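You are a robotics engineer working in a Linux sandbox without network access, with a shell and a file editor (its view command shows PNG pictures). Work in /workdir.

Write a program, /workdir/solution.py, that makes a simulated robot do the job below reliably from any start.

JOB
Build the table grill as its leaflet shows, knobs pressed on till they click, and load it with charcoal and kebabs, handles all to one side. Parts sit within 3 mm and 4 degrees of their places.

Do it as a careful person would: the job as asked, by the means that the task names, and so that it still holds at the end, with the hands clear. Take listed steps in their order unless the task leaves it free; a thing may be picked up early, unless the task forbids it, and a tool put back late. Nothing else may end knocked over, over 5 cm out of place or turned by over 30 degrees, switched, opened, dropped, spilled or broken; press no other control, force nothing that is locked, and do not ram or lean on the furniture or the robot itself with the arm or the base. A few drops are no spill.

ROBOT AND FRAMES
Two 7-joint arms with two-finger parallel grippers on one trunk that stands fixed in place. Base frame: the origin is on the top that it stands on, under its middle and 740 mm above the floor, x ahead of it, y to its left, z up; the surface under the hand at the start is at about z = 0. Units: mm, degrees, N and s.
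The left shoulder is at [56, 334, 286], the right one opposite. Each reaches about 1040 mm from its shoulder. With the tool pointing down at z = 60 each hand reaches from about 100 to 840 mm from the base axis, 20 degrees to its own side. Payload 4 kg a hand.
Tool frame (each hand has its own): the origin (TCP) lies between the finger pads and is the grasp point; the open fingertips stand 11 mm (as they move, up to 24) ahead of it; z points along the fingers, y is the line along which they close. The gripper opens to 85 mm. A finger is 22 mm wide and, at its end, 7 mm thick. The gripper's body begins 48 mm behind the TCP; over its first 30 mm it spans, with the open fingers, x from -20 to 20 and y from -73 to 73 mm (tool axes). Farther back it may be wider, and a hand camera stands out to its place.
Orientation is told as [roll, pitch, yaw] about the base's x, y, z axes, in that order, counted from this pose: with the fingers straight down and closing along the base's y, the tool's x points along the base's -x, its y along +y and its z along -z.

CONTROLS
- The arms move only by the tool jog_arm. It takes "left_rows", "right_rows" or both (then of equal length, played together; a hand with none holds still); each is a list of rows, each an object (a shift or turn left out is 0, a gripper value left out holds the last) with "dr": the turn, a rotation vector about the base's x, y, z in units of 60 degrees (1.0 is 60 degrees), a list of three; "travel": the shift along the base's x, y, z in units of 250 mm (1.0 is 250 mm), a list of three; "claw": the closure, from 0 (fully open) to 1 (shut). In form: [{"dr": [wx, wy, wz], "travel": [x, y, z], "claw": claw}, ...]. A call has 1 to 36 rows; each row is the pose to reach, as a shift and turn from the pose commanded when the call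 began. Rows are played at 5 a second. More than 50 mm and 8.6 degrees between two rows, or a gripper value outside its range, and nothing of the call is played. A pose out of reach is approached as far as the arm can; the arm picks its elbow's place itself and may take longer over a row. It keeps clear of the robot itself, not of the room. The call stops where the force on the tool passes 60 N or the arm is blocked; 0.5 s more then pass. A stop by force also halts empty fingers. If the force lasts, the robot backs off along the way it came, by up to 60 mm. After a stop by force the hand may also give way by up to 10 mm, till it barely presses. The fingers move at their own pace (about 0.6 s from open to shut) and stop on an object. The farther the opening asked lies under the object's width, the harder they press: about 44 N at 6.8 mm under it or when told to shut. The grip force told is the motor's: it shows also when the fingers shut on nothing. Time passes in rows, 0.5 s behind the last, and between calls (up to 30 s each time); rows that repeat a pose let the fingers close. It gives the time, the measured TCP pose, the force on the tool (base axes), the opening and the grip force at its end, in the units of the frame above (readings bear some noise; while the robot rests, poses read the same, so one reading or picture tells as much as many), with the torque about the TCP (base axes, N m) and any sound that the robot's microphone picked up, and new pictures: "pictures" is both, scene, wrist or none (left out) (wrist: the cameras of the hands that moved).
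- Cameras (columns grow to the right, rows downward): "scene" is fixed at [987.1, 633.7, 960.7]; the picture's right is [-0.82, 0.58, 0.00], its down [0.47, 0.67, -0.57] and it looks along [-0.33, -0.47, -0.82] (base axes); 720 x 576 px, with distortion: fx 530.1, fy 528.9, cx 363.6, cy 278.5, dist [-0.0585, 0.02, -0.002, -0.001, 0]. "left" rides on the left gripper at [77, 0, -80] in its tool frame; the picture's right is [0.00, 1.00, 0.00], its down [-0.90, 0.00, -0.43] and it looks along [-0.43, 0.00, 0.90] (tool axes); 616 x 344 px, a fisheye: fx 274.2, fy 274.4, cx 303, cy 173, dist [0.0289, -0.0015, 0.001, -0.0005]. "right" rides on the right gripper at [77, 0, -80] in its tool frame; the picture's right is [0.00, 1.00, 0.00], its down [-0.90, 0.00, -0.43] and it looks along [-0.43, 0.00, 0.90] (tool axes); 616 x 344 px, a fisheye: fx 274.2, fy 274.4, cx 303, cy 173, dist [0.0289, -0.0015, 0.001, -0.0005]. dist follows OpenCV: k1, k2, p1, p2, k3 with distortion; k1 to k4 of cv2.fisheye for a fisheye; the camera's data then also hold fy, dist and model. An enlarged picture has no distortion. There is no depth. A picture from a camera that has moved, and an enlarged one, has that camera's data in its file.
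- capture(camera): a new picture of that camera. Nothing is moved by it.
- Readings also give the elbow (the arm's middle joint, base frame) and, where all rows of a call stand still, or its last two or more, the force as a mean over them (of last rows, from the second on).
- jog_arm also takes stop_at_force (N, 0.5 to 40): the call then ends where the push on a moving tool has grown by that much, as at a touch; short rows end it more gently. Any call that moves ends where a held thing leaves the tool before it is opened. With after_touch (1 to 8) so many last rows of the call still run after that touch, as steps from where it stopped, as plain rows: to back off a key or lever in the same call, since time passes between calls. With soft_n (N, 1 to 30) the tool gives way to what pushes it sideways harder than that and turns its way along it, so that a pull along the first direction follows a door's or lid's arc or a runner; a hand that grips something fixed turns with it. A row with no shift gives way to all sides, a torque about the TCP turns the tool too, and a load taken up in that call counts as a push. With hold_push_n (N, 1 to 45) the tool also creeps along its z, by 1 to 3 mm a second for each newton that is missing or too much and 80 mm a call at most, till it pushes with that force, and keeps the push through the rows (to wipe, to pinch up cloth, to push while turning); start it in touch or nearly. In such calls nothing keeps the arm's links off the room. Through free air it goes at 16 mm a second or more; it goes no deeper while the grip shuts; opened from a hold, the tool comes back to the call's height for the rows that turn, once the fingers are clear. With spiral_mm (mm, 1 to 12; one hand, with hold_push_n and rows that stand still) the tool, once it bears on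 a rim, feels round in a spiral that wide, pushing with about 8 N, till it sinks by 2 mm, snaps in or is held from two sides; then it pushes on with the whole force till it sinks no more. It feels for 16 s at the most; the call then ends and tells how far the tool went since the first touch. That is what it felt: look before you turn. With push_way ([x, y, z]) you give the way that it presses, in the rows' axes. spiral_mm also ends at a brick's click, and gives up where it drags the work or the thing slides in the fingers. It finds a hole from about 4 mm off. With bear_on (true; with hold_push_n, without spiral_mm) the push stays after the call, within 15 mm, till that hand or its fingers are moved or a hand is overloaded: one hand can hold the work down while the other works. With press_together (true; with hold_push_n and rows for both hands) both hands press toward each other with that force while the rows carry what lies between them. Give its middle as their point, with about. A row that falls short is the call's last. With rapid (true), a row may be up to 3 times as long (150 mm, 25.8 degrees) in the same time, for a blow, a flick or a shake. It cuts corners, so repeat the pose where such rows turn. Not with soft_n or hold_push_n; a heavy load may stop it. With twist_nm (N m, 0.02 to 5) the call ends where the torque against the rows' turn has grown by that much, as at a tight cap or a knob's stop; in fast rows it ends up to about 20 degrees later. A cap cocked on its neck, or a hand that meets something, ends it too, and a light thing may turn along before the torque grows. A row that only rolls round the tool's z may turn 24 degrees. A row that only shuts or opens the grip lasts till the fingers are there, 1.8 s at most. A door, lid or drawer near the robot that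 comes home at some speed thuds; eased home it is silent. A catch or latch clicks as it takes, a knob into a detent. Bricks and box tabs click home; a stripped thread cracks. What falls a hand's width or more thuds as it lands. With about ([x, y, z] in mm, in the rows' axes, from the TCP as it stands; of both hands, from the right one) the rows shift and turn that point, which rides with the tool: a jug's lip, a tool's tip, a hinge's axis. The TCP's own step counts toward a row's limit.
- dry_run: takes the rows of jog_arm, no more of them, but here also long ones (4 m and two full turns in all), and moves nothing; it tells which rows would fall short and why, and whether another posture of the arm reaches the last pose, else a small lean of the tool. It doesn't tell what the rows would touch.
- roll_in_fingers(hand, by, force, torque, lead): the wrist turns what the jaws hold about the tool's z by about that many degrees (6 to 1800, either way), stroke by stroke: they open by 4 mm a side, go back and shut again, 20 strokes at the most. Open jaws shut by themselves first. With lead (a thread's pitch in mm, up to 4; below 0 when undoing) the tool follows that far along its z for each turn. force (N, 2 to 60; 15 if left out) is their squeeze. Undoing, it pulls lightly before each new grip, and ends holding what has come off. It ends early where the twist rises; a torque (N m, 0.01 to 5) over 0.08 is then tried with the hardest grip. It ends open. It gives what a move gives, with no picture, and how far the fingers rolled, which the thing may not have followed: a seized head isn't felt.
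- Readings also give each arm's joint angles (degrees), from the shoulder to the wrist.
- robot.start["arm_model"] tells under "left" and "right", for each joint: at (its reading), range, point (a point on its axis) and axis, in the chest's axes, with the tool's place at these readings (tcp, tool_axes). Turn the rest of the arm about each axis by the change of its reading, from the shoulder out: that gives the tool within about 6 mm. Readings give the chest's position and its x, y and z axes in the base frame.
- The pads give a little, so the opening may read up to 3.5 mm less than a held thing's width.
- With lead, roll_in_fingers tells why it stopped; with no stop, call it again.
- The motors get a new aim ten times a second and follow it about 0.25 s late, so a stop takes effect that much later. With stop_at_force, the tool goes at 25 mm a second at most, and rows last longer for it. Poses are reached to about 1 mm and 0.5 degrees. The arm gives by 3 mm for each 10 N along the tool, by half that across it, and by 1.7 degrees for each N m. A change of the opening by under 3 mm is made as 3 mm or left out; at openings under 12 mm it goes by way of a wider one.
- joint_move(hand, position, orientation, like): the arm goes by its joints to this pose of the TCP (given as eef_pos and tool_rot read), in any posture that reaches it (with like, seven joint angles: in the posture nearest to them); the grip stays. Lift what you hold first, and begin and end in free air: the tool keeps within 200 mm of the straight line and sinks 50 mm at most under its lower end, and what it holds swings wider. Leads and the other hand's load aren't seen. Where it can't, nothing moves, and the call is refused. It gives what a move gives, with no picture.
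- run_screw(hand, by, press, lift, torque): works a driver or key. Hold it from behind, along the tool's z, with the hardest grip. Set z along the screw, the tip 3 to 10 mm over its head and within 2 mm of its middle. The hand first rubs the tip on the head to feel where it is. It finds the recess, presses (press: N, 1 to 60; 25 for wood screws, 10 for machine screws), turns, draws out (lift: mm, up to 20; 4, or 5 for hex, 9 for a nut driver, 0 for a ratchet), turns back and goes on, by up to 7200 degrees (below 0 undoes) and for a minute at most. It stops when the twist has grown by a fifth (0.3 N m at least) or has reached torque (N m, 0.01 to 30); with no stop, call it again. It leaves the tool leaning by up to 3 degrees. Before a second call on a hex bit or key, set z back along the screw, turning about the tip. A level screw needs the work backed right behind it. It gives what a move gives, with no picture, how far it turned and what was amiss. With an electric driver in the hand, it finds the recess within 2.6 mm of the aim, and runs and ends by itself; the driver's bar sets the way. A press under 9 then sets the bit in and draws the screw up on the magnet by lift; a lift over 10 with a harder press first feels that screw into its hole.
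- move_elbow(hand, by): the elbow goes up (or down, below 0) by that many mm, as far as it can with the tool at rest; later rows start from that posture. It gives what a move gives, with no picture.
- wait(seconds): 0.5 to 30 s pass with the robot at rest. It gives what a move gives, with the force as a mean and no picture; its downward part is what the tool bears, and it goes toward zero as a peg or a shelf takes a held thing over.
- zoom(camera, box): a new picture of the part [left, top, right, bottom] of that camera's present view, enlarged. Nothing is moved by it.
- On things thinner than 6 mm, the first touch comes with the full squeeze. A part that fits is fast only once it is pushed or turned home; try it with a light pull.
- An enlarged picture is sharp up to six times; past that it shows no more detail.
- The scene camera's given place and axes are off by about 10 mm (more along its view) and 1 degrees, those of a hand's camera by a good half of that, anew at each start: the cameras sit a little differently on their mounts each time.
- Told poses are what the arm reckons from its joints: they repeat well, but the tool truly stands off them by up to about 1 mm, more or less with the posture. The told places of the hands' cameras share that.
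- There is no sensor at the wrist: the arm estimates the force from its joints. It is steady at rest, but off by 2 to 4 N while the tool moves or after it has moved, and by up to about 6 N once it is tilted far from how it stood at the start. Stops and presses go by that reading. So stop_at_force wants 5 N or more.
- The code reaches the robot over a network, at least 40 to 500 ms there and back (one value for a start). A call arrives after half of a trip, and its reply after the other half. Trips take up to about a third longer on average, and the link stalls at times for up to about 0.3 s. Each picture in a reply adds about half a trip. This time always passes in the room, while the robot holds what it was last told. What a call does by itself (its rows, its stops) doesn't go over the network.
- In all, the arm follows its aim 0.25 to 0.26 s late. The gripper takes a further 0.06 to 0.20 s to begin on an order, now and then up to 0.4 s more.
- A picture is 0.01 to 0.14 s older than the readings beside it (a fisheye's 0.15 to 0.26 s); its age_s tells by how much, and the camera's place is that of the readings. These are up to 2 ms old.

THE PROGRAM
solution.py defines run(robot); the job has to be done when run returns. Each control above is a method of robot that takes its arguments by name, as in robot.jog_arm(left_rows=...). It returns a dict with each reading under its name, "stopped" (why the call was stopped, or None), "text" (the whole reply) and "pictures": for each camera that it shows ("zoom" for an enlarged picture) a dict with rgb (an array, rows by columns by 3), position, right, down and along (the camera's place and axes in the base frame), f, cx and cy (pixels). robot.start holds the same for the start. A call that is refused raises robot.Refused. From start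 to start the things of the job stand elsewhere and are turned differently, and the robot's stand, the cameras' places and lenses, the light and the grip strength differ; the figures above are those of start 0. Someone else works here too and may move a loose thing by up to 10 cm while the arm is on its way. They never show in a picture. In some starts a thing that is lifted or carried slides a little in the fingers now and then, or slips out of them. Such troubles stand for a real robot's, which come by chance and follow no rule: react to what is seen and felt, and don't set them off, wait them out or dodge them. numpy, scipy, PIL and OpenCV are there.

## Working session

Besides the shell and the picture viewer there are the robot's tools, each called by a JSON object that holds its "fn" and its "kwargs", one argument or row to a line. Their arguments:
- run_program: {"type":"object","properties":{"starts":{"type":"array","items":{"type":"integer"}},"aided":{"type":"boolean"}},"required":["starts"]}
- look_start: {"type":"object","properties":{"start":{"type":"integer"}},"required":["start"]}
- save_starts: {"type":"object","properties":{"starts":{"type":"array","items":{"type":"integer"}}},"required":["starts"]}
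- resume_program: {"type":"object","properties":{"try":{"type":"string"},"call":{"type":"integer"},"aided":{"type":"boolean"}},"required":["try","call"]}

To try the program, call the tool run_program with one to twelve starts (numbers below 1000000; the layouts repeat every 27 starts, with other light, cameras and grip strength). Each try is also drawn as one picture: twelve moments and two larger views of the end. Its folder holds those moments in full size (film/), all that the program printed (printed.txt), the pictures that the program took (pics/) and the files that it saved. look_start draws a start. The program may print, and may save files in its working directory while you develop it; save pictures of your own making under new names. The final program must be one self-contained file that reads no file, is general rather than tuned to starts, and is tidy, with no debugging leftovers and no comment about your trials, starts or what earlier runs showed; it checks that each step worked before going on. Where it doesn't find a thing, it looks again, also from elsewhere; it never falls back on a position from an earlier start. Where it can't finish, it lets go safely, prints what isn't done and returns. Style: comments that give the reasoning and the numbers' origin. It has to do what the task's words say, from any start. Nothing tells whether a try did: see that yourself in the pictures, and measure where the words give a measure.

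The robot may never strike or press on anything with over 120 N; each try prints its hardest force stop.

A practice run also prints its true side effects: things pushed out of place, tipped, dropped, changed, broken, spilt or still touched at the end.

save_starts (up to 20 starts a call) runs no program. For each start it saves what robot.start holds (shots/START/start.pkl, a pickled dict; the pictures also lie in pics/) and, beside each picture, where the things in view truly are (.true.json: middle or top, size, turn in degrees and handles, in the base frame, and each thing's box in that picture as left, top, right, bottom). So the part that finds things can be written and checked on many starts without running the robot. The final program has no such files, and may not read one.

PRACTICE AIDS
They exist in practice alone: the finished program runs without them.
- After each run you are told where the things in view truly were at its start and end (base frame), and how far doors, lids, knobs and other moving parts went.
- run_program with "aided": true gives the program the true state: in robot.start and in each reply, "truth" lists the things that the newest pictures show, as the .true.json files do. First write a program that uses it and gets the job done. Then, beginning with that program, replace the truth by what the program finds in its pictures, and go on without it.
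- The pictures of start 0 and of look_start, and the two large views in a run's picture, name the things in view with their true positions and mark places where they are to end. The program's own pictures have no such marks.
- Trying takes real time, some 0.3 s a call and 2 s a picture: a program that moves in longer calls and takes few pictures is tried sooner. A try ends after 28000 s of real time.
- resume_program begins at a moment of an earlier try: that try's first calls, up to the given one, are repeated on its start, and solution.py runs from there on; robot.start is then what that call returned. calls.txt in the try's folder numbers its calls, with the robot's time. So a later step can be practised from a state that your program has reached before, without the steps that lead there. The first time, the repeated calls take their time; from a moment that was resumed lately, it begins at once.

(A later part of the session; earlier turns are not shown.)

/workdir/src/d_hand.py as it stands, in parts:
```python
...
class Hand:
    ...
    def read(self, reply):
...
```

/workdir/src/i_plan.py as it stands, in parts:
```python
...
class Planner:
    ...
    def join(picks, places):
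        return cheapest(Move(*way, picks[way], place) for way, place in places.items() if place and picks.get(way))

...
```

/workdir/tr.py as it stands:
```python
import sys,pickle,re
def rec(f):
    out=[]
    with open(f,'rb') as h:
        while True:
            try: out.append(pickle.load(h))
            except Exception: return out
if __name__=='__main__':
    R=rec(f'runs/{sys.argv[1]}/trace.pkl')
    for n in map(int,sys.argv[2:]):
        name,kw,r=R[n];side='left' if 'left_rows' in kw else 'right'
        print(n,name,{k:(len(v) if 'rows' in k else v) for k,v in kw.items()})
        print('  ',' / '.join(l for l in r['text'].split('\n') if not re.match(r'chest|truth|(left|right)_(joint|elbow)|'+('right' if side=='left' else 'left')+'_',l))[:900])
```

```bash
cd /workdir && cat > t30.py <<'E'
import tr,sys,re,numpy as np
for run in sys.argv[1:]:
    R=tr.rec(f'runs/{run}/trace.pkl');L=open(f'runs/{run}/dev.log').read().split('\n')
    first=[int(l.split()[0]) for l in L if 'PICK kebab' in l]
    if not first: continue
    o=[]
    for n in range(first[0],len(R)):
        name,kw,r=R[n]
        if name!='jog_arm': continue
        s='left' if 'left_rows' in kw else 'right'
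        if kw[s+'_rows'][0].get('claw')==1: o.append('| %d G %.0f gap %.1f'%(n,r[s+'_grasp_force'],r[s+'_finger_gap']))
        elif 'stop_at_force' in kw and r[s+'_finger_gap']<15: o.append('G%.0f F%s'%(r[s+'_grasp_force'],np.round(r[s+'_force']).astype(int).tolist()))
        if r.get('heard'): o.append(str(r['heard']))
    print(run,' '.join(o)[:420])
E
python t30.py 016_start0 016_start1 016_start3 017_start{4,5,6,7,9,10,11}; sed -n '/PICK knob/,$p' runs/017_start8/dev.log | grep -v "find [kb][er]" | cut -c1-200
```

```text
016_start0 | 312 G 44 gap 12.1 G44 F[-1, 4, 7] G44 F[-2, 0, 2] G44 F[0, 1, 6] G44 F[0, 2, 6] G44 F[-2, 2, 8] G44 F[-1, 3, 6] G44 F[-2, 1, 5] | 370 G 44 gap 12.1 G44 F[-2, 1, 5] G44 F[-2, 1, 6] G44 F[-2, 0, 6] G43 F[-3, 1, 6] G43 F[-2, 1, 6] G44 F[-3, 1, 6] G44 F[-2, 0, 4] | 428 G 43 gap 10.9 G44 F[-2, 1, 7] G44 F[-2, 2, 8] G44 F[-2, 1, 2] G43 F[-2, 2, 8] G44 F[-3, 1, 2] G44 F[0, 1, 8] G44 F[-3, 1, 5] | 488 G 45 gap 12.1 G43 F[-
016_start1 | 343 G 34 gap 12.0 G34 F[0, 0, 4] G33 F[-1, 0, 6] G34 F[-1, -1, 4] G34 F[-2, 0, 5] G34 F[-3, 1, 6] G33 F[0, 0, 5] G34 F[-1, 0, 2] | 401 G 34 gap 12.0 G34 F[-1, 0, 6] | 415 G 34 gap 12.3 G33 F[0, -1, 5] G34 F[-2, 0, 6] G34 F[-2, -1, 7] G34 F[-1, 0, 6] G34 F[-1, 0, 6] G34 F[-2, 1, 6] G34 F[0, 0, 2] | 475 G 33 gap 12.3 G34 F[-2, 0, 7] G34 F[0, -1, 3] G34 F[1, 0, 2] G34 F[-2, 0, 7] G34 F[-2, -1, 6] G34 F[-1, 0, 7] | 514
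016_start3 | 299 G 40 gap 11.5 G40 F[0, 0, 6] | 313 G 40 gap 11.5 G40 F[0, 1, 6] | 327 G 40 gap 12.0 G39 F[-2, 2, 8] G40 F[0, -1, 6] | 346 G 40 gap 12.0 G40 F[-1, 1, 5]
017_start4 | 324 G 38 gap 13.2 G38 F[1, 0, 4] | 338 G 38 gap 13.2 G38 F[-1, 0, 2] | 352 G 38 gap 13.2 G37 F[0, 0, 3] | 366 G 38 gap 12.5 G38 F[0, 0, 3]
017_start5 | 310 G 30 gap 13.2 G30 F[-1, 2, 5] | 324 G 30 gap 12.7 G30 F[-1, 0, 3] | 338 G 30 gap 13.2 G30 F[-3, 1, 4] | 352 G 30 gap 13.2 G30 F[-2, 1, 3]
017_start6 | 378 G 36 gap 12.5 G36 F[0, -2, 3] | 392 G 36 gap 12.5 G36 F[-2, -1, 2] | 406 G 36 gap 12.5 G36 F[-1, -2, 3] | 420 G 36 gap 12.8 G36 F[-1, -1, 2]
017_start7 | 338 G 38 gap 10.5 G38 F[4, 1, 3] | 352 G 38 gap 10.8 G37 F[2, 2, 3] | 366 G 38 gap 10.5 G38 F[2, 0, 0] | 380 G 38 gap 11.7 G38 F[4, 1, 2]
017_start9 | 306 G 38 gap 13.3 G39 F[2, 1, 2] | 320 G 39 gap 12.2 G38 F[0, 1, 3] | 334 G 38 gap 12.9 G39 F[2, 2, 3] | 348 G 39 gap 12.9 G39 F[0, 0, 4]
017_start10 | 317 G 39 gap 12.7 G39 F[-1, 1, 2] | 331 G 38 gap 11.9 G39 F[-1, 0, 3] | 345 G 39 gap 12.7 G39 F[0, 0, 4] | 359 G 39 gap 13.2 G38 F[0, 0, 3]
017_start11 | 317 G 41 gap 11.2 G41 F[-1, 0, 3] | 331 G 41 gap 10.5 G41 F[-1, 0, 3] | 345 G 40 gap 11.6 G41 F[-1, -1, 3] | 359 G 41 gap 11.9 G41 F[-3, -1, 3]
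189 PICK knob left [436.2 169.0 0.0 | 30.0 0.0] lean 0 w 25 cpu 83
192    locate 1.4 [-0.7 1.2 0.0] 1.00/40 across 0.98
193    play l [9.0]   err [-0.4 0.8 -0.8] F [-1.3 -2.0 1.0] M [3.3 -2.5 1.0] gap 42.0
194    locate 0.6 [-0.0 -0.6 0.0] 1.00/42 across 1.00
195    play l {}   err [-0.0 0.1 -0.0] F [-0.6 -1.4 1.3] M [2.4 -1.6 1.4] gap 24.4
195    picked; moved [-0.7 0.6 0.0 0.0 0.0 0.0] 1.00/42
195    to [125.0 -65.0 109.0 | 90.0 0.0]
198    measure in hand [-0.2 -0.0 -0.4 -0.1 0.6 -0.0] F [-1.3 -0.7 0.2] frame [-2.0 2.0 0.7 -0.0] 1.00/30 0.82/139 0.95/22 0.89/383 
200    play l [9.0]   err [0.3 -0.2 3.0] F [-1.2 -2.0 4.6] M [3.4 -0.1 0.2] gap 24.4
203    play l {}   err [-0.2 0.0 0.2] F [0.2 -0.4 -0.4] M [1.8 0.2 0.0] gap 0.0
205    play l [9.0] stop=stopped in row 1 (left hand): the force on the tool changed by as much  err [0.3 0.3 8.6] F [0.2 -2.0 -0.8] M [3.7 1.0 1.0] gap 0.0
206    play l [35, [0, 0, -1]]  snap err [0.1 0.0 -1.4] F [-12.7 0.5 35.5] M [3.0 2.9 0.9] gap 0.0
209    measure SEATED [-0.3 -0.0 0.6 -0.2 0.2 0.0]  frame [0.1 -0.2 -0.0 -0.0] 1.00/40 0.86/105 1.00/40 0.91/387 
209 PICK knob left [825.3 225.3 0.0 | 180.0 0.0] lean 18 w 25 cpu 89
211    locate 0.5 [-0.2 0.4 0.0] 0.95/40 across 0.90
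212    play l [9.0]   err [0.1 0.2 -0.6] F [-1.9 -1.1 -0.8] M [1.7 -3.6 0.9] gap 42.4
213    locate 0.3 [0.1 -0.3 0.0] 1.00/40 across 1.00
214    play l {}   err [0.3 0.4 0.1] F [-1.9 -1.3 -0.8] M [1.7 -3.5 0.9] gap 23.2
214    picked; moved [-0.1 0.1 0.0 0.0 0.0 0.0] 1.00/40
214    to [-125.0 -65.0 109.0 | 120.0 0.0]
217    measure in hand [-0.9 0.1 0.1 0.0 0.9 0.0] F [-1.6 -1.1 -0.7] frame [0.3 -0.5 0.2 -0.0] 1.00/26 0.99/91 0.96/28 0.91/405 
219    play l [9.0]   err [0.2 -0.0 1.8] F [-2.5 0.0 5.6] M [1.2 -1.3 1.6] gap 23.2
222    play l {}   err [0.5 0.3 -0.1] F [-2.4 -1.6 1.3] M [2.6 -3.8 0.5] gap 0.0
224    play l [9.0] stop=stopped in row 1 (left hand): the force on the tool changed by as much  err [0.9 -0.1 9.2] F [-1.0 -0.8 0.6] M [1.2 -2.2 0.2] gap 0.0
225    play l [35, [0, 0, -1]]  snap err [-0.2 0.0 -1.4] F [-11.8 4.5 35.6] M [3.0 5.9 0.2] gap 0.0
228    measure SEATED [0.1 -0.1 -0.1 -0.0 0.4 0.0]  frame [0.0 0.0 0.1 -0.0] 1.00/26 0.84/98 0.90/40 0.91/390 
228 PICK knob right [710.2 -120.7 0.0 | -150.0 0.0] lean 12 w 25 cpu 93
231    locate 0.6 [-0.4 0.5 -0.0] 0.93/40 across 0.95
232    play r [9.0]   err [-0.7 -0.8 0.0] F [0.5 -2.2 -1.2] M [4.1 2.0 1.7] gap 42.0
233    locate 0.5 [-0.4 0.2 -0.0] 1.00/40 across 1.00
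234    play r {}   err [0.3 -0.1 0.4] F [-0.5 -1.9 -1.3] M [3.8 -0.3 1.8] gap 23.2
234    picked; moved [-0.8 0.7 0.0 0.0 0.0 -0.0] 1.00/40
234    to [125.0 65.0 109.0 | 150.0 0.0]
237    measure in hand [-1.1 0.1 0.9 -0.1 0.4 0.0] F [-0.5 -0.3 -1.6] frame [1.6 -2.4 -0.2 -0.0] 1.00/26 0.97/99 1.00/19 0.89/300 
239    play r [9.0]   err [0.2 -0.3 1.7] F [-0.2 -0.4 1.9] M [-1.0 -0.7 2.8] gap 23.2
242    play r {}   err [0.1 -0.1 0.5] F [-0.1 -0.6 -0.4] M [1.7 -0.4 0.4] gap 0.0
244    play r [9.0] stop=stopped in row 1 (right hand): the force on the tool changed by as muc  err [0.1 0.1 8.5] F [-2.3 -1.4 -0.3] M [1.2 -2.6 0.8] gap 0.0
245    play r [35, [0, 0, -1]]  snap err [0.0 0.1 -1.0] F [-12.5 -14.4 34.0] M [-4.1 0.7 1.5] gap 0.0
248    measure SEATED [0.1 0.0 -0.0 -0.0 0.4 -0.0]  frame [-0.3 0.0 -0.0 0.0] 1.00/26 0.92/96 1.00/42 0.88/280 
248 PICK knob right [809.2 -134.5 0.0 | -150.0 0.0] lean 18 w 25 cpu 95
250    locate 1.2 [-0.9 0.8 -0.0] 0.90/40 across 0.95
251    play r [9.0]   err [-0.3 0.2 0.5] F [-0.9 -0.8 -1.5] M [1.3 -1.8 0.5] gap 42.4
252    locate 0.1 [0.1 0.1 -0.0] 1.00/40 across 1.00
253    play r {}   err [-0.5 -0.1 0.7] F [-0.8 -0.9 -1.3] M [1.1 -1.5 0.4] gap 24.8
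253    picked; moved [-0.8 0.9 0.0 0.0 0.0 -0.0] 1.00/40
253    to [-125.0 65.0 109.0 | 150.0 0.0]
254    play r {} stop=stopped in row 7 (right hand): the held thing left the tool; the comma thud, thud, thud err [256.0 -97.0 30.0] F [-1.0 -0.7 -0.2] M [1.3 -1.4 0.5] gap 0.0
254 TROUBLE in drive the right arm was stopped: stopped in row 7 (right hand): the held thing left the tool; the commanded pose is now the measured one 1.00/40 1.00
255    play r {}  thud err [-0.0 0.1 0.6] F [-1.9 -2.2 -1.3] M [4.2 -2.6 1.0] gap 0.0
268    posture [43.5 24.2 54.8 90.3 -20.2 76.0 -89.8] -> [43.1 24.2 54.3 90.1 -20.2 76.1 -89.8]
268    swing right [191.0 -257.0 679.1] -> [195.0 -215.2 667.1] fault 35 -> 0 tool [-0.3 -0.1 -0.1 -0.1 -0.1 0.0]
276 find knob 
276 TROUBLE in next_move a knob isn't to be seen 0.30/43 0.00/58 0.54/102 0.24
295 find knob 
295 TROUBLE in next_move a knob isn't to be seen 1.00/85 1.00/102 1.00/86 1.00/94 0.99
314 find knob 
314 TROUBLE in next_move a knob isn't to be seen 0.21/33 0.85/40 0.15/68 0.47/73 0.47
```

View /workdir/runs/017_start8/film.png

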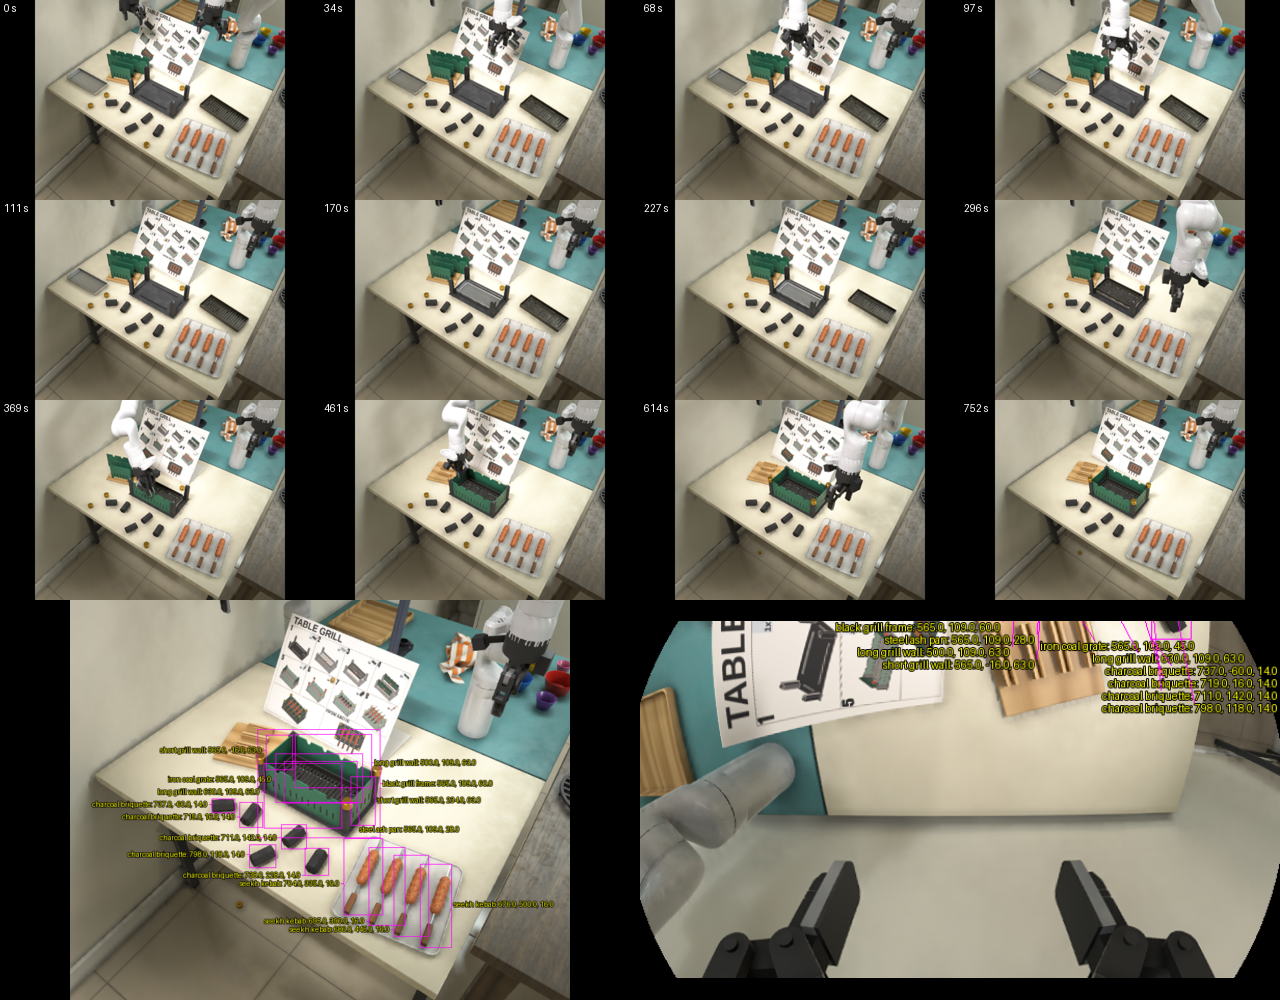

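```bash
cd /workdir && python - <<'E'
import tr
R=tr.rec('runs/017_start7/trace.pkl')
keys=set()
for n,(a,k,r) in enumerate(R):
    for t in r.get('truth',[]):
        if 'kebab' in t['name']: keys|=set(t); last=t
print(keys,last)
print(R[338][2]['text'][:1500])
E
for s in 7 11 4 10; do echo == $s; sed -n '/PICK kebab/,$p' runs/017_start$s/dev.log | grep "PICK\|{}\|in hand\|\[9.0\]" | cut -c1-130 | head -10; done; sed -n '/Trouble/p' runs/017_start8/printed.txt | head -3; grep -n -B12 -A30 "held thing left" runs/017_start8/dev.log | head -60 | cut -c1-170
```

```text
{'tilt', 'centre', 'size', 'foot_top_z', 'name', 'yaw'} {'name': 'seekh kebab', 'centre': [575.0, 87.0, 98.0], 'size': [24.0, 214.0, 24.0], 'yaw': 90.0, 'tilt': 0, 'foot_top_z': [86.0, 110.0]}
t: 698.4
left_eef_pos: [774.2, 375.4, 32.2]
left_tool_rot: [0.1, 12.2, 173.8]
left_force: [3.8, 0.7, 0.9]
left_mean force: [3.76, 0.68, 0.78]
left_ft_torque: [-0.14, 0.52, 0.03]
left_finger_gap: 10.5
left_grasp_force: 37.7
left_joint angles: [7.0, 64.4, 30.1, 56.0, -36.2, 55.4, 29.5]
left_elbow: [439.0, 290.0, 465.0]
right_eef_pos: [390.6, -270.0, 350.0]
right_tool_rot: [0.2, -0.2, -89.9]
right_force: [0.4, 1.5, 0.8]
right_mean force: [0.5, 1.47, 0.71]
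right_ft_torque: [-0.36, 0.1, 0.11]
right_finger_gap: 45.3
right_grasp_force: 0.1
right_joint angles: [18.9, 3.0, 9.2, 95.5, -0.2, 81.4, 80.4]
right_elbow: [84.0, -328.0, 706.2]
left joints allow a turn about the tool's z of: [180.0, -210.0]
chest position: [-0.0, 0.1, 285.9]
chest axes: [[1.0, 0.0, 0.0], [0.0, 1.0, 0.0], [0.0, 0.0, 1.0]]
== 7
333 PICK kebab left [679.5 386.0 4.0 | -6.1 0.0] lean 12 w 14 cpu 115
336    play l [9.0]   err [0.0 -0.1 0.1] F [3.8 0.6 0.6] M [-1.3 5.3 0.3] gap 31.5
338    play l {}   err [0.0 0.1 0.2] F [3.8 0.7 0.9] M [-1.4 5.2 0.3] gap 10.5
341    measure in hand [-3.1 0.0 0.8 0.1 3.0 -0.3] F [3.1 -1.7 -0.2] frame [0.3 -0.5 0.6 0.0] 0.62/53 0.95/84 1.00/10 0.92/158 0.6
343    play l [9.0]   err [-0.1 -0.3 0.7] F [3.7 0.6 2.9] M [-2.9 4.4 -1.2] gap 10.5
347 PICK kebab left [685.4 441.7 4.0 | -6.0 0.0] lean 12 w 14 cpu 117
350    play l [9.0]   err [-0.7 -0.2 0.2] F [0.9 0.9 0.0] M [0.0 1.0 -0.5] gap 32.4
352    play l {}   err [-0.5 0.1 0.1] F [0.8 0.9 -0.1] M [-0.2 0.5 -0.5] gap 10.8
355    measure in hand [0.6 -0.2 -0.2 0.1 0.7 -0.2] F [3.4 0.5 0.2] frame [0.4 -0.3 -0.1 0.0] 0.59/56 0.96/79 1.00/14 0.87/150 0.6
357    play l [9.0]   err [0.1 -0.0 1.5] F [2.0 2.5 2.6] M [-2.9 3.8 -1.4] gap 10.8
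== 11
312 PICK kebab left [657.5 357.3 4.0 | -1.0 0.0] lean 6 w 14 cpu 104
315    play l [9.0]   err [-0.5 -0.0 0.2] F [-1.9 -1.8 1.1] M [4.7 -1.8 2.2] gap 31.6
317    play l {}   err [-0.3 -0.0 0.9] F [-2.1 -1.7 1.2] M [4.7 -1.8 2.1] gap 11.2
320    measure in hand [2.8 -0.1 -1.3 0.2 0.5 -0.0] F [-1.3 -0.3 -4.7] frame [-0.0 0.3 0.2 -0.0] 0.63/57 0.99/86 1.00/17 0.85/84 0
322    play l [9.0]   err [1.3 0.2 4.2] F [-1.3 0.2 3.3] M [2.3 0.4 2.2] gap 11.2
326 PICK kebab left [658.6 413.1 4.0 | -1.0 0.0] lean 6 w 14 cpu 106
329    play l [9.0]   err [0.1 -0.1 -0.1] F [-1.8 0.5 -0.6] M [-1.5 -1.0 2.7] gap 32.3
331    play l {}   err [-0.1 0.2 0.0] F [-1.7 0.3 -0.6] M [-1.4 -0.8 2.8] gap 10.5
334    measure in hand [1.5 0.2 -1.6 -0.3 0.8 -0.4] F [0.0 0.0 -3.1] frame [0.1 -0.2 0.5 -0.1] 0.54/57 0.96/84 1.00/16 0.83/109 0.
336    play l [9.0]   err [0.7 -0.2 3.7] F [-1.3 0.4 3.4] M [0.4 0.0 2.5] gap 10.5
== 4
319 PICK kebab left [653.9 339.2 4.0 | -2.1 0.0] lean 6 w 14 cpu 136
322    play l [9.0]   err [-0.9 0.9 -0.8] F [1.4 0.0 0.2] M [0.2 -0.1 0.8] gap 31.7
324    play l {}   err [-0.2 0.6 0.2] F [1.5 -0.4 0.3] M [0.2 -0.4 0.8] gap 13.2
327    measure in hand [0.1 -0.4 0.2 0.8 0.6 -0.9] F [1.6 -0.1 -1.4] frame [0.6 0.0 0.3 0.0] 0.92/79 0.95/86 1.00/14 0.97/120 0.89
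329    play l [9.0]   err [0.1 -0.3 2.6] F [0.6 -0.5 3.6] M [1.7 0.4 -0.2] gap 13.2
333 PICK kebab left [656.1 395.0 4.0 | -2.0 0.0] lean 6 w 14 cpu 138
336    play l [9.0]   err [0.0 -0.0 -0.2] F [-0.2 -0.7 -0.4] M [0.0 -1.3 0.5] gap 31.9
338    play l {}   err [0.2 -0.1 0.1] F [0.5 -0.4 0.2] M [-0.7 -1.4 0.0] gap 13.2
341    measure in hand [-0.1 -0.3 -0.6 0.8 0.8 -0.6] F [1.0 -1.2 -1.8] frame [-0.2 -0.1 0.1 -0.0] 0.92/73 1.00/86 1.00/16 1.00/107
343    play l [9.0]   err [0.6 0.1 2.9] F [-0.7 0.1 1.8] M [-0.2 -3.5 -1.0] gap 13.2
== 10
312 PICK kebab left [662.1 394.8 4.0 | 0.3 0.0] lean 6 w 14 cpu 96
315    play l [9.0]   err [0.0 0.6 -0.8] F [-1.0 0.5 0.5] M [-3.3 -4.2 1.5] gap 31.6
317    play l {}   err [0.0 0.1 0.1] F [-1.2 0.4 0.5] M [-3.1 -4.4 1.5] gap 12.7
320    measure in hand [-0.1 -0.3 0.1 0.4 0.6 -0.6] F [-0.8 0.3 -0.3] frame [0.4 -0.0 0.2 -0.0] 0.91/56 0.95/79 1.00/13 0.97/161 0
322    play l [9.0]   err [-0.0 -0.5 1.5] F [-0.9 0.6 2.4] M [1.3 -1.0 2.7] gap 12.7
326 PICK kebab left [662.4 338.9 4.0 | 0.3 0.0] lean 6 w 14 cpu 98
329    play l [9.0]   err [-0.5 -0.7 -0.4] F [-0.5 -0.1 0.8] M [0.3 0.2 1.7] gap 32.1
331    play l {}   err [0.3 -0.2 -0.1] F [-1.1 -0.1 0.3] M [1.7 -1.4 1.9] gap 11.9
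334    measure in hand [-0.3 -0.0 -0.4 0.1 0.7 -0.3] F [-1.1 0.4 -0.2] frame [-0.2 0.2 0.1 0.0] 0.78/51 0.99/89 0.91/11 0.88/160 0
336    play l [9.0]   err [-0.0 0.2 1.3] F [-0.6 0.1 2.8] M [0.4 -1.2 1.7] gap 11.9
Trouble: a grate isn't where it was
Trouble: the left arm was stopped: stopped in row 4 (left hand): the held thing left the tool; the commanded pose is now the measured one
Trouble: the right arm was stopped: stopped in row 7 (right hand): the held thing left the tool; the commanded pose is now the measured one
47- 98       ~ iron coal grate [567.0 110.0 142.0 90.0 1.0]
48-100    measure in hand [0.3 -0.6 0.3 -0.8 -0.2 -0.2] F [-1.7 -0.7 -5.0] frame [-1.3 1.6 1.2 0.0] 1.00/137 0.86/194 0.95/131 0.91/541 
49-102       ~ iron coal grate [565.0 109.0 45.0 90.0 0.0]
50-102    play l [9.0]   err [0.0 -0.2 1.0] F [-0.6 -1.0 -0.7] M [2.7 1.8 1.5] gap 2.8
51-106    measure SEATED [0.5 -0.4 0.2 0.1 -0.1 -0.1] TRUE [0.0 0.0 -3.0] (meas [0.5 -0.4 0.2]) tilt 0 frame [-0.1 0.3 0.0 0.0] 0.72/120 0.88/457 1.00/134 0.91/614 
52-106 PICK long wall left [498.9 -157.5 10.0 | -73.0 0.0] lean 24 w 3 cpu 58
53-108    locate 3.7 [1.8 -2.8 -0.2] 1.00/169 across 0.98
54-109    play l [9.0]   err [0.0 -0.1 -0.4] F [-1.2 0.1 0.6] M [0.5 -1.4 1.2] gap 22.0
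55-110    locate 0.2 [-0.0 0.1 0.0] 1.00/126 across 1.00
56-111    play l {}   err [0.4 -0.3 0.1] F [-1.0 0.2 0.6] M [0.5 -1.5 0.2] gap 2.8
57-111    picked; moved [1.8 -2.7 0.0 0.0 0.0 -0.2] 1.00/126
58-111    to [0.0 -65.0 18.0 | 180.0 0.0]
59:112    play l {} stop=stopped in row 4 (left hand): the held thing left the tool; the comman  err [-133.7 -267.7 18.4] F [0.0 -0.7 -0.9] M [1.1 0.3 0.9] gap 0.0
60:112 TROUBLE in drive the left arm was stopped: stopped in row 4 (left hand): the held thing left the tool; the commanded pose is now the measured one 1.00/126 1.00
61-131 find long wall +0.47/0.94[459.1 -169.9 10.0 106.9] +0.48/0.90[500.7 -158.3 10.0 107.0] 0.36/0.66
62-131 find short wall +0.62/0.95[579.4 -132.7 10.0 106.6] +0.56/0.96[539.2 -145.5 10.0 106.8] 0.31/0.56
63-131 find kebab +0.60/0.97[666.3 440.3 4.0 9.7] +0.60/0.95[685.4 329.9 4.0 9.7] +0.56/0.98[656.6 495.5 4.0 9.7] +0.60/0.93[675.9 385.0 4.0 9.8] 0.56/0.73
64-131 find briquette +0.57/0.98[718.9 14.7 0.0 9.7] +0.54/1.00[797.5 117.4 0.0 157.3] +0.54/1.00[737.8 226.2 0.0 6.1] +0.53/0.99[737.0 -59.3 0.0 130.4] +0.56/0.96[711.0 
65-131 find knob +0.50/1.00[809.2 -134.5 0.0 60.0] +0.49/1.00[825.3 225.3 0.0 60.0] +0.48/1.00[710.2 -120.7 0.0 60.0] +0.48/0.99[436.2 169.0 0.0 0.0]
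66-131 PICK long wall right [459.1 -169.9 10.0 | -73.1 0.0] lean 24 w 3 cpu 70
67-133    locate 0.4 [-0.3 0.0 0.1] 0.99/160 across 0.94
68-134    play r [9.0]   err [0.0 0.2 0.5] F [1.6 -0.7 -1.1] M [1.0 2.3 3.3] gap 22.4
69-135    locate 0.4 [0.2 -0.3 -0.0] 1.00/108 across 1.00
70-136    play r {}   err [0.1 0.3 0.3] F [1.6 -0.7 -0.9] M [2.0 2.4 3.6] gap 2.8
71-136    picked; moved [-0.1 -0.3 0.0 0.0 0.0 0.0] 1.00/108
72-136    to [0.0 -65.0 18.0 | 180.0 0.0]
73-137       ~ long grill wall [628.0 106.0 176.0 90.0 0.0]
74-139    measure in hand [-0.9 0.0 0.7 0.2 -0.1 0.1] F [-0.1 -0.4 -4.0] frame [1.7 -2.5 -0.8 0.0] 1.00/105 0.99/411 0.99/195 0.90/514 
75-140       ~ long grill wall [630.0 109.0 172.0 90.0 1.0]
76-141       ~ long grill wall [630.0 109.0 63.0 90.0 0.0]
77-141    play r [9.0]   err [-0.7 0.4 1.3] F [-0.3 0.2 0.3] M [-0.7 0.4 2.6] gap 2.8
78-145    measure SEATED [-0.4 -0.2 0.3 -0.1 -0.1 0.0] TRUE [0.0 0.0 0.0] (meas [0.5 0.1 0.3]) tilt 0 frame [-0.1 0.1 -0.1 0.0] 1.00/211 0.93/426 0.98/181 0.89/420 
79-145 PICK long wall right [500.7 -158.3 10.0 | 107.0 0.0] lean 0 w 3 cpu 71
80-147    locate 3.5 [0.5 2.0 0.7] 1.00/196 across 1.00
81-148    play r [9.0]   err [0.3 -0.6 -0.3] F [0.1 -0.3 -0.8] M [0.8 0.3 1.4] gap 22.0
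82-149    locate 0.1 [0.1 -0.1 -0.0] 1.00/110 across 1.00
83-150    play r {}   err [0.4 -0.1 0.6] F [0.1 -0.4 -0.6] M [1.6 0.6 2.2] gap 2.8
84-150    picked; moved [0.6 2.0 0.0 0.0 0.0 0.7] 1.00/110
85-150    to [0.0 65.0 18.0 | 180.0 0.0]
86-151       ~ long grill wall [500.0 109.0 176.0 -90.0 0.0]
87-153    measure in hand [-0.5 -0.1 2.0 0.5 0.1 -0.1] F [-0.6 -2.7 -3.0] frame [-0.3 0.2 -0.2 -0.0] 0.99/136 0.96/242 1.00/223 0.91/534 
88-154       ~ long grill wall [500.0 109.0 171.0 -90.0 0.0]
89-155       ~ long grill wall [500.0 109.0 63.0 -90.0 1.0]
90-155    play r [9.0]   err [-0.4 -0.3 1.3] F [-2.0 -0.5 4.9] M [-1.7 0.3 0.3] gap 2.8
--
152-239    play r [9.0]   err [0.2 -0.3 1.7] F [-0.2 -0.4 1.9] M [-1.0 -0.7 2.8] gap 23.2
153-242    play r {}   err [0.1 -0.1 0.5] F [-0.1 -0.6 -0.4] M [1.7 -0.4 0.4] gap 0.0
154-244    play r [9.0] stop=stopped in row 1 (right hand): the force on the tool changed by as muc  err [0.1 0.1 8.5] F [-2.3 -1.4 -0.3] M [1.2 -2.6 0.8] gap 0.0
155-245    play r [35, [0, 0, -1]]  snap err [0.0 0.1 -1.0] F [-12.5 -14.4 34.0] M [-4.1 0.7 1.5] gap 0.0
156-248    measure SEATED [0.1 0.0 -0.0 -0.0 0.4 -0.0]  frame [-0.3 0.0 -0.0 0.0] 1.00/26 0.92/96 1.00/42 0.88/280 
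157-248 PICK knob right [809.2 -134.5 0.0 | -150.0 0.0] lean 18 w 25 cpu 95
158-250    locate 1.2 [-0.9 0.8 -0.0] 0.90/40 across 0.95
159-251    play r [9.0]   err [-0.3 0.2 0.5] F [-0.9 -0.8 -1.5] M [1.3 -1.8 0.5] gap 42.4
160-252    locate 0.1 [0.1 0.1 -0.0] 1.00/40 across 1.00
161-253    play r {}   err [-0.5 -0.1 0.7] F [-0.8 -0.9 -1.3] M [1.1 -1.5 0.4] gap 24.8
162-253    picked; moved [-0.8 0.9 0.0 0.0 0.0 -0.0] 1.00/40
163-253    to [-125.0 65.0 109.0 | 150.0 0.0]
164:254    play r {} stop=stopped in row 7 (right hand): the held thing left the tool; the comma thud, thud, thud err [256.0 -97.0 30.0] F [-1.0 -0.7 -0.2] M [1.3 -1.4 0.
165:254 TROUBLE in drive the right arm was stopped: stopped in row 7 (right hand): the held thing left the tool; the commanded pose is now the measured one 1.00/40 1.00
166-255    play r {}  thud err [-0.0 0.1 0.6] F [-1.9 -2.2 -1.3] M [4.2 -2.6 1.0] gap 0.0
```

```bash
cd /workdir && ls runs/017_start7/fits | tail -12; python - <<'E'
import tr,cv2,numpy as np
out=[]
for run,ns in (('017_start7',(335,337,340)),('017_start4',(321,323,326))):
    R=tr.rec(f'runs/{run}/trace.pkl');row=[]
    for n in ns:
        for k,p in R[n][2].get('pictures',{}).items():
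            im=cv2.imdecode(p['rgb'],1)[:,:,::-1];print(run,n,k,im.shape);im=(255*(im/255.)**.7).astype(np.uint8)
            row.append(cv2.resize(im,None,fx=560/im.shape[0],fy=560/im.shape[0],interpolation=cv2.INTER_CUBIC))
    out.append(np.hstack(row))
W=max(o.shape[1] for o in out)
cv2.imwrite('view/a.jpg',np.vstack([np.pad(o,((0,0),(0,W-o.shape[1]),(0,0))) for o in out]))
E
```

```text
0338_pick.jpg
0341_held.jpg
0347_seated.jpg
0352_pick.jpg
0355_held.jpg
0361_seated.jpg
0366_pick.jpg
0369_held.jpg
0375_seated.jpg
0380_pick.jpg
0383_held.jpg
0389_seated.jpg
017_start7 335 zoom (616, 616, 3)
017_start7 337 zoom (616, 616, 3)
017_start7 340 zoom (616, 616, 3)
017_start4 321 zoom (616, 616, 3)
017_start4 323 zoom (616, 616, 3)
017_start4 326 zoom (616, 616, 3)
```

View /workdir/view/a.jpg

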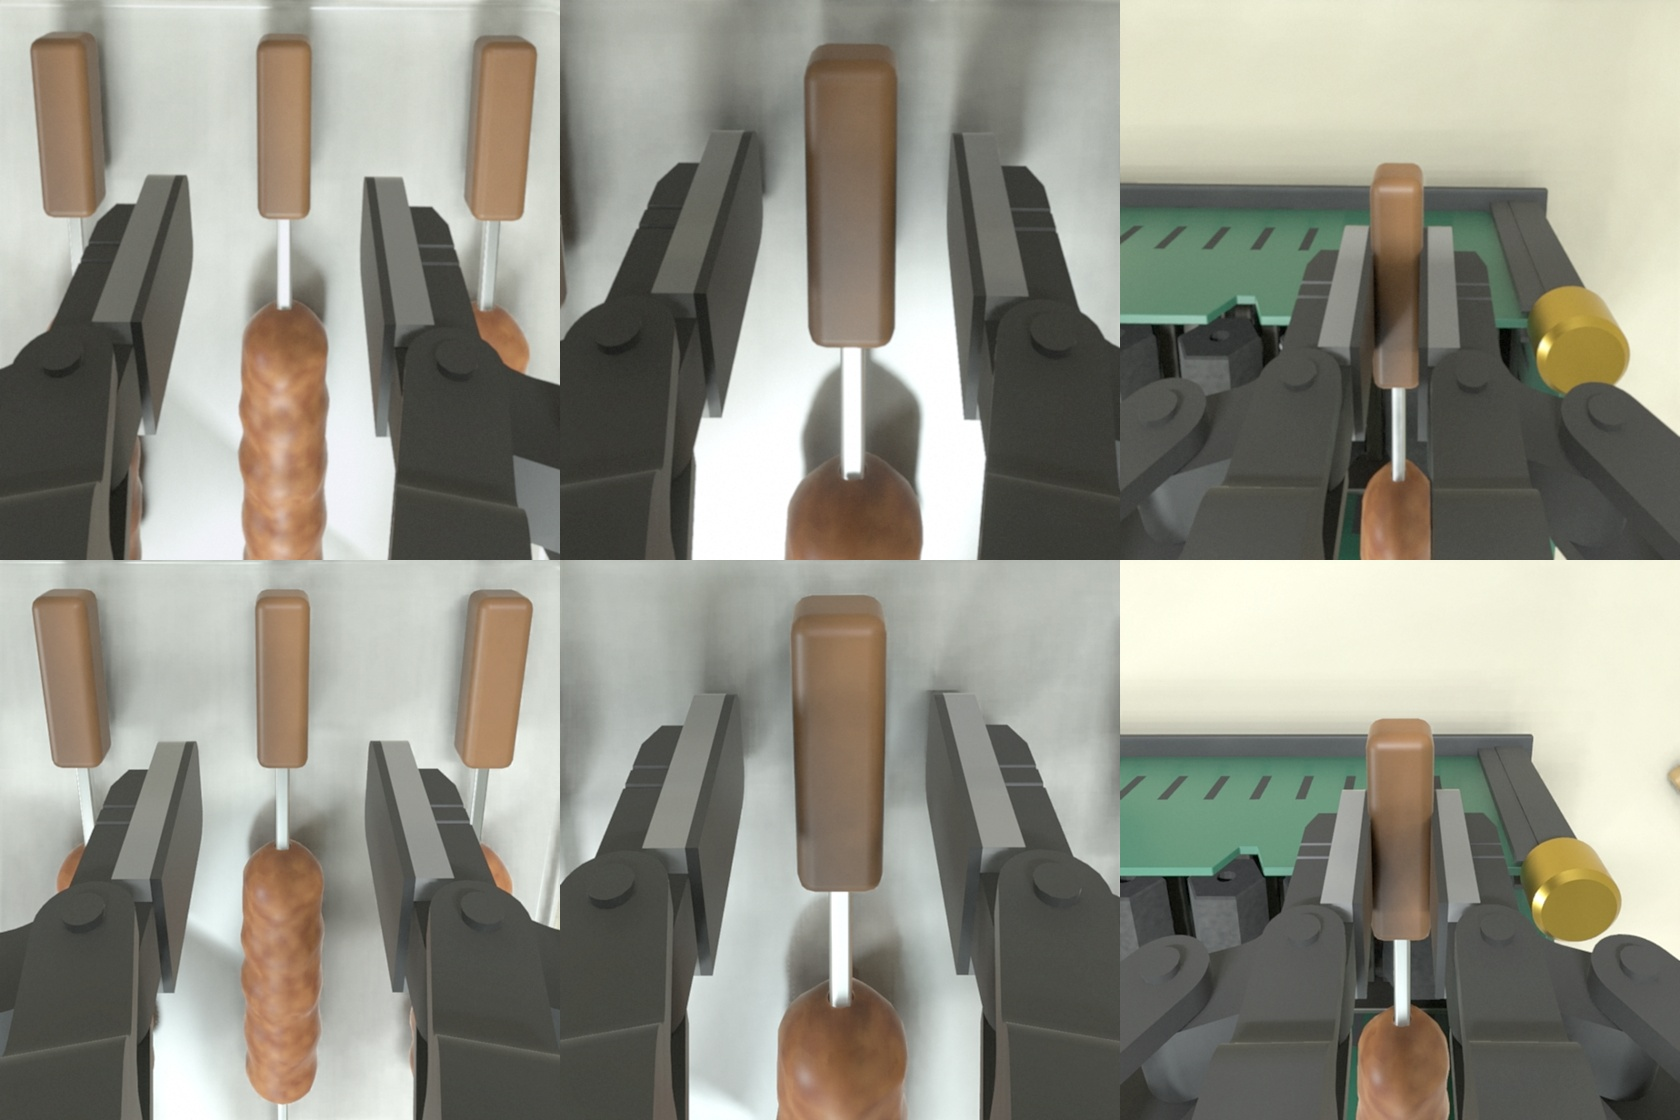

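```bash
cd /workdir && grep -B24 -A3 "TROUBLE in seat" runs/017_start6/dev.log | cut -c1-170; cat > st.py <<'E'
import sys,re,numpy as np,collections
# statistics of the dev logs
for run in sys.argv[1:]:
    kind=None;o=[];tries=0
    for l in open(f'runs/{run}/dev.log'):
        m=re.search(r'PICK (\w+( wall)?)',l)
        if m: kind=m.group(1);tries=0
        m=re.search(r'in hand \[(.*?)\]',l)
        if m:
            v=np.array(m.group(1).split(),float);tries+=1
            if np.abs(v[:3]).max()>2.6 or np.abs(v[3:]).max()>2.5: o.append(f'{l.split()[0]} {kind} slid {v}')
            if tries==2: o.append(f'{l.split()[0]} {kind} retry')
        m=re.search(r'SEATED \[(.*?)\]',l)
        if m:
            v=np.array(m.group(1).split(),float)
            if np.hypot(*v[:2])>1.8 or abs(v[2])>2.2 or np.linalg.norm(v[3:])>2.4: o.append(f'{l.split()[0]} {kind} seated {v}')
        m=re.search(r'locate ([\d.]+)',l)
        if m and float(m.group(1))>5: o.append(f'{l.split()[0]} {kind} locate {m.group(1)}')
        if 'TROUBLE' in l or 'LEANT' in l or 'drive missed' in l: o.append(l.strip()[:110])
    print(run,'; '.join(o))
E
python st.py 016_start{0,1,3} 017_start{4,5,6,7,8,9,10,11} | cut -c1-700
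```

```text
176    play l {}   err [0.0 -0.2 0.1] F [-0.6 -1.5 -0.2] M [1.5 -1.2 0.3] gap 0.0
178    play l [9.0] stop=stopped in row 1 (left hand): the force on the tool changed by as much  err [0.2 -0.0 8.5] F [-1.1 -1.2 0.0] M [0.7 -0.8 -0.1] gap 0.0
179    play l [35, [0, 0, -1]]  snap err [0.0 0.0 -1.3] F [-13.6 6.6 34.3] M [6.1 -0.1 2.8] gap 0.0
182    measure SEATED [-0.1 -0.0 0.4 -0.2 0.5 -0.0]  frame [-0.1 0.2 -0.1 0.0] 1.00/40 0.90/109 0.98/41 0.87/394 
182 PICK knob right [623.5 -106.4 0.0 | 90.0 0.0] lean 12 w 25 cpu 66
185    locate 0.6 [-0.5 0.3 0.0] 1.00/40 across 0.93
186    play r [9.0]   err [-0.1 -0.1 -0.7] F [0.0 0.3 1.0] M [-1.4 -0.5 1.6] gap 42.0
187    locate 0.2 [0.0 -0.2 0.0] 1.00/42 across 0.97
188    play r {}   err [0.0 -0.1 0.0] F [0.0 0.3 1.1] M [-1.5 -0.7 1.7] gap 24.8
188    picked; moved [-0.5 0.1 0.0 0.0 0.0 0.0] 1.00/42
188    to [125.0 65.0 109.0 | -90.0 0.0]
193    measure in hand [-0.0 0.3 0.8 -0.2 0.5 -0.1] F [0.3 -1.7 -1.2] frame [-0.5 1.2 0.1 0.0] 1.00/42 0.90/146 0.93/30 0.89/395 
195    play r [9.0] stop=stopped in row 2 (right hand): the force on the tool changed by as muc  err [-0.5 -0.1 7.4] F [1.6 -1.8 -0.5] M [2.1 3.4 2.3] gap 24.8
198    measure in hand [-0.9 -0.2 -0.3 0.4 2.6 -0.0] F [1.3 -0.8 -1.3] frame [-0.2 -0.2 -0.1 -0.0] 1.00/42 0.93/148 0.93/30 0.88/395 
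200    play r [9.0] stop=stopped in row 2 (right hand): the force on the tool changed by as muc  err [-0.0 0.5 9.6] F [0.8 -1.4 -2.4] M [0.1 1.2 2.3] gap 24.8
203    measure in hand [-1.3 0.3 -0.0 0.4 5.8 -0.2] F [0.2 -0.9 -1.6] frame [0.0 0.7 -0.3 0.0] 1.00/42 0.94/144 0.97/30 0.89/394 
205    play r [9.0] stop=stopped in row 2 (right hand): the force on the tool changed by as muc  err [0.2 -0.6 9.0] F [0.4 -0.2 -0.2] M [-1.2 2.7 1.5] gap 24.8
208    measure in hand [-0.1 0.4 -0.1 -0.1 0.9 -0.1] F [0.4 -1.5 -2.3] frame [0.5 0.2 -0.1 -0.0] 1.00/41 0.85/137 1.00/30 0.90/392 
210    play r [9.0] stop=stopped in row 2 (right hand): the force on the tool changed by as muc  err [-0.4 0.7 9.6] F [0.8 -1.0 -1.9] M [0.9 1.8 1.8] gap 23.2
213    measure in hand [-1.5 0.1 -2.0 0.0 0.2 -0.0] F [0.4 -1.4 -1.2] frame [-0.8 -0.1 0.1 -0.0] 0.72/29 0.85/142 0.93/29 0.89/395 
215    play r [9.0] stop=stopped in row 2 (right hand): the force on the tool changed by as muc  err [0.4 -0.5 7.0] F [1.0 -1.3 1.6] M [0.4 2.8 2.9] gap 23.2
216       ~ short grill wall [546.0 204.0 63.0 -179.0 0.0]
218    measure in hand [-1.6 -0.1 0.4 0.2 2.8 -0.0] F [1.4 -2.1 -2.1] frame [-0.8 2.0 -0.8 0.7] 0.63/27 0.96/141 0.86/29 0.87/392 
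220    play r [9.0] stop=stopped in row 1 (right hand): the force on the tool changed by as muc  err [0.6 0.8 13.9] F [0.1 -1.7 0.0] M [0.6 1.3 2.5] gap 23.2
220 TROUBLE in seat a knob doesn't go into its place 0.63/27 0.96/141 0.86/29 0.87/392 0.89
220    aside [623.4 -106.9 0.0 | 90.0 0.0]
223    play r [9.0]   err [0.1 -0.2 0.3] F [-1.0 -1.3 3.0] M [0.1 0.0 1.0] gap 23.2
245 find kebab +0.59/0.95[694.8 278.2 4.0 -0.8] +0.58/0.96[697.6 446.4 4.0 -0.9] +0.57/0.94[695.9 334.1 4.0 -1.0] +0.57/0.94[696.6 390.2 4.0 -0.9] 0.58/0.71
016_start0 320 kebab retry; 342 TROUBLE in seat a kebab doesn't go into its place 0.86/59 0.97/96 1.00/24 0.94/109 0.87/293 0.98/91 1.00/9; 378 kebab retry; 400 TROUBLE in seat a kebab doesn't go into its place 0.84/57 0.97/97 1.00/25 0.90/113 0.87/294 0.98/90 1.00/9; 436 kebab retry; 458 TROUBLE in seat a kebab doesn't go into its place 0.70/53 0.97/96 1.00/25 0.78/112 0.85/294 0.98/90 1.00/9; 491 kebab slid [ 1.5 -0.4 -2.7  0.7  0.9 -0.2]; 496 kebab retry; 518 TROUBLE in seat a kebab doesn't go into its place 0.85/60 0.97/96 1.00/24 0.93/112 0.86/293 0.98/90 1.00/9
016_start1 56 TROUBLE in locate a pan isn't where it was 0.11/109 0.13; 78 pan locate 6.3; 85 pan slid [ 7.1 -0.5  1.9  0.6 -0.   0.1]; 351 kebab retry; 373 TROUBLE in seat a kebab doesn't go into its place 0.91/55 0.95/73 0.98/111 0.88/296 1.00/90 1.00/91 1.00/3; 423 kebab retry; 445 TROUBLE in seat a kebab doesn't go into its place 0.84/58 1.00/95 1.00/23 0.98/109 0.86/272 1.00/20 1.00/3; 483 kebab retry; 509 kebab seated [-0.6 -0.4  2.6  0.4  0.2 -0.8]; 522 kebab retry; 533 kebab seated [-0.5  0.2  2.7 -0.5 -0.2 -0.4]; 546 kebab retry; 568 TROUBLE in seat a kebab doesn't go into its place 0.72/53 0.98/60 1.00/28 0.87/108 0.88/272 0.98/64 1.00/7
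016_start3 56 pan locate 7.6; 63 pan slid [ 1.   1.   3.2  0.5 -0.5 -0. ]; 335 kebab retry
017_start4 85 grate seated [-1.9  0.5  0.5 -0.3 -0.1 -0.1]
017_start5 140 short wall slid [ 1.6  0.3  2.7 -0.2 -0.7  0.1]; 246 briquette slid [ 2.1  0.3  5.6  0.1 -0.8 -0.2]
017_start6 198 knob slid [-0.9 -0.2 -0.3  0.4  2.6 -0. ]; 198 knob retry; 203 knob slid [-1.3  0.3 -0.   0.4  5.8 -0.2]; 218 knob slid [-1.6 -0.1  0.4  0.2  2.8 -0. ]; 220 TROUBLE in seat a knob doesn't go into its place 0.63/27 0.96/141 0.86/29 0.87/392 0.89; 285    drive missed [-1.0 -1.5 -1.4]; 415 kebab seated [ 1.8  0.3  1.2  0.5  0.5 -0.5]
017_start7 327 briquette slid [-0.  -0.1  5.6  0.2  1.1  0.1]; 341 kebab slid [-3.1  0.   0.8  0.1  3.  -0.3]; 375 kebab seated [-1.3 -1.5 -0.2  0.2  0.4  0. ]; 383 kebab slid [-1.3 -0.3 -0.   0.2  3.2 -0.2]
017_start8 73 TROUBLE in locate a grate isn't where it was 0.23/82 0.60; 112 TROUBLE in drive the left arm was stopped: stopped in row 4 (left hand): the held thing left the tool; the; 162 short wall locate 5.1; 254 TROUBLE in drive the right arm was stopped: stopped in row 7 (right hand): the held thing left the tool; t; 276 TROUBLE in next_move a knob isn't to be seen 0.30/43 0.00/58 0.54/102 0.24; 295 TROUBLE in next_move a knob isn't to be seen 1.00/85 1.00/102 1.00/86 1.00/94 0.99; 314 TROUBLE in next_move a knob isn't to be seen 0.21/33 0.85/40 0.15/68 0.47/73 0.47
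017_start9 54 pan locate 5.8; 137 short wall slid [ 3.5  0.2 -0.7 -0.  -0.1 -0.2]
017_start10 182    drive missed [0.6 -0.4 -2.0]
017_start11 166    drive missed [-0.9 0.3 -1.8]; 320 kebab slid [ 2.8 -0.1 -1.3  0.2  0.5 -0. ]; 340 kebab seated [-1.8 -0.9 -0.1 -0.2  0.1 -0.5]
```

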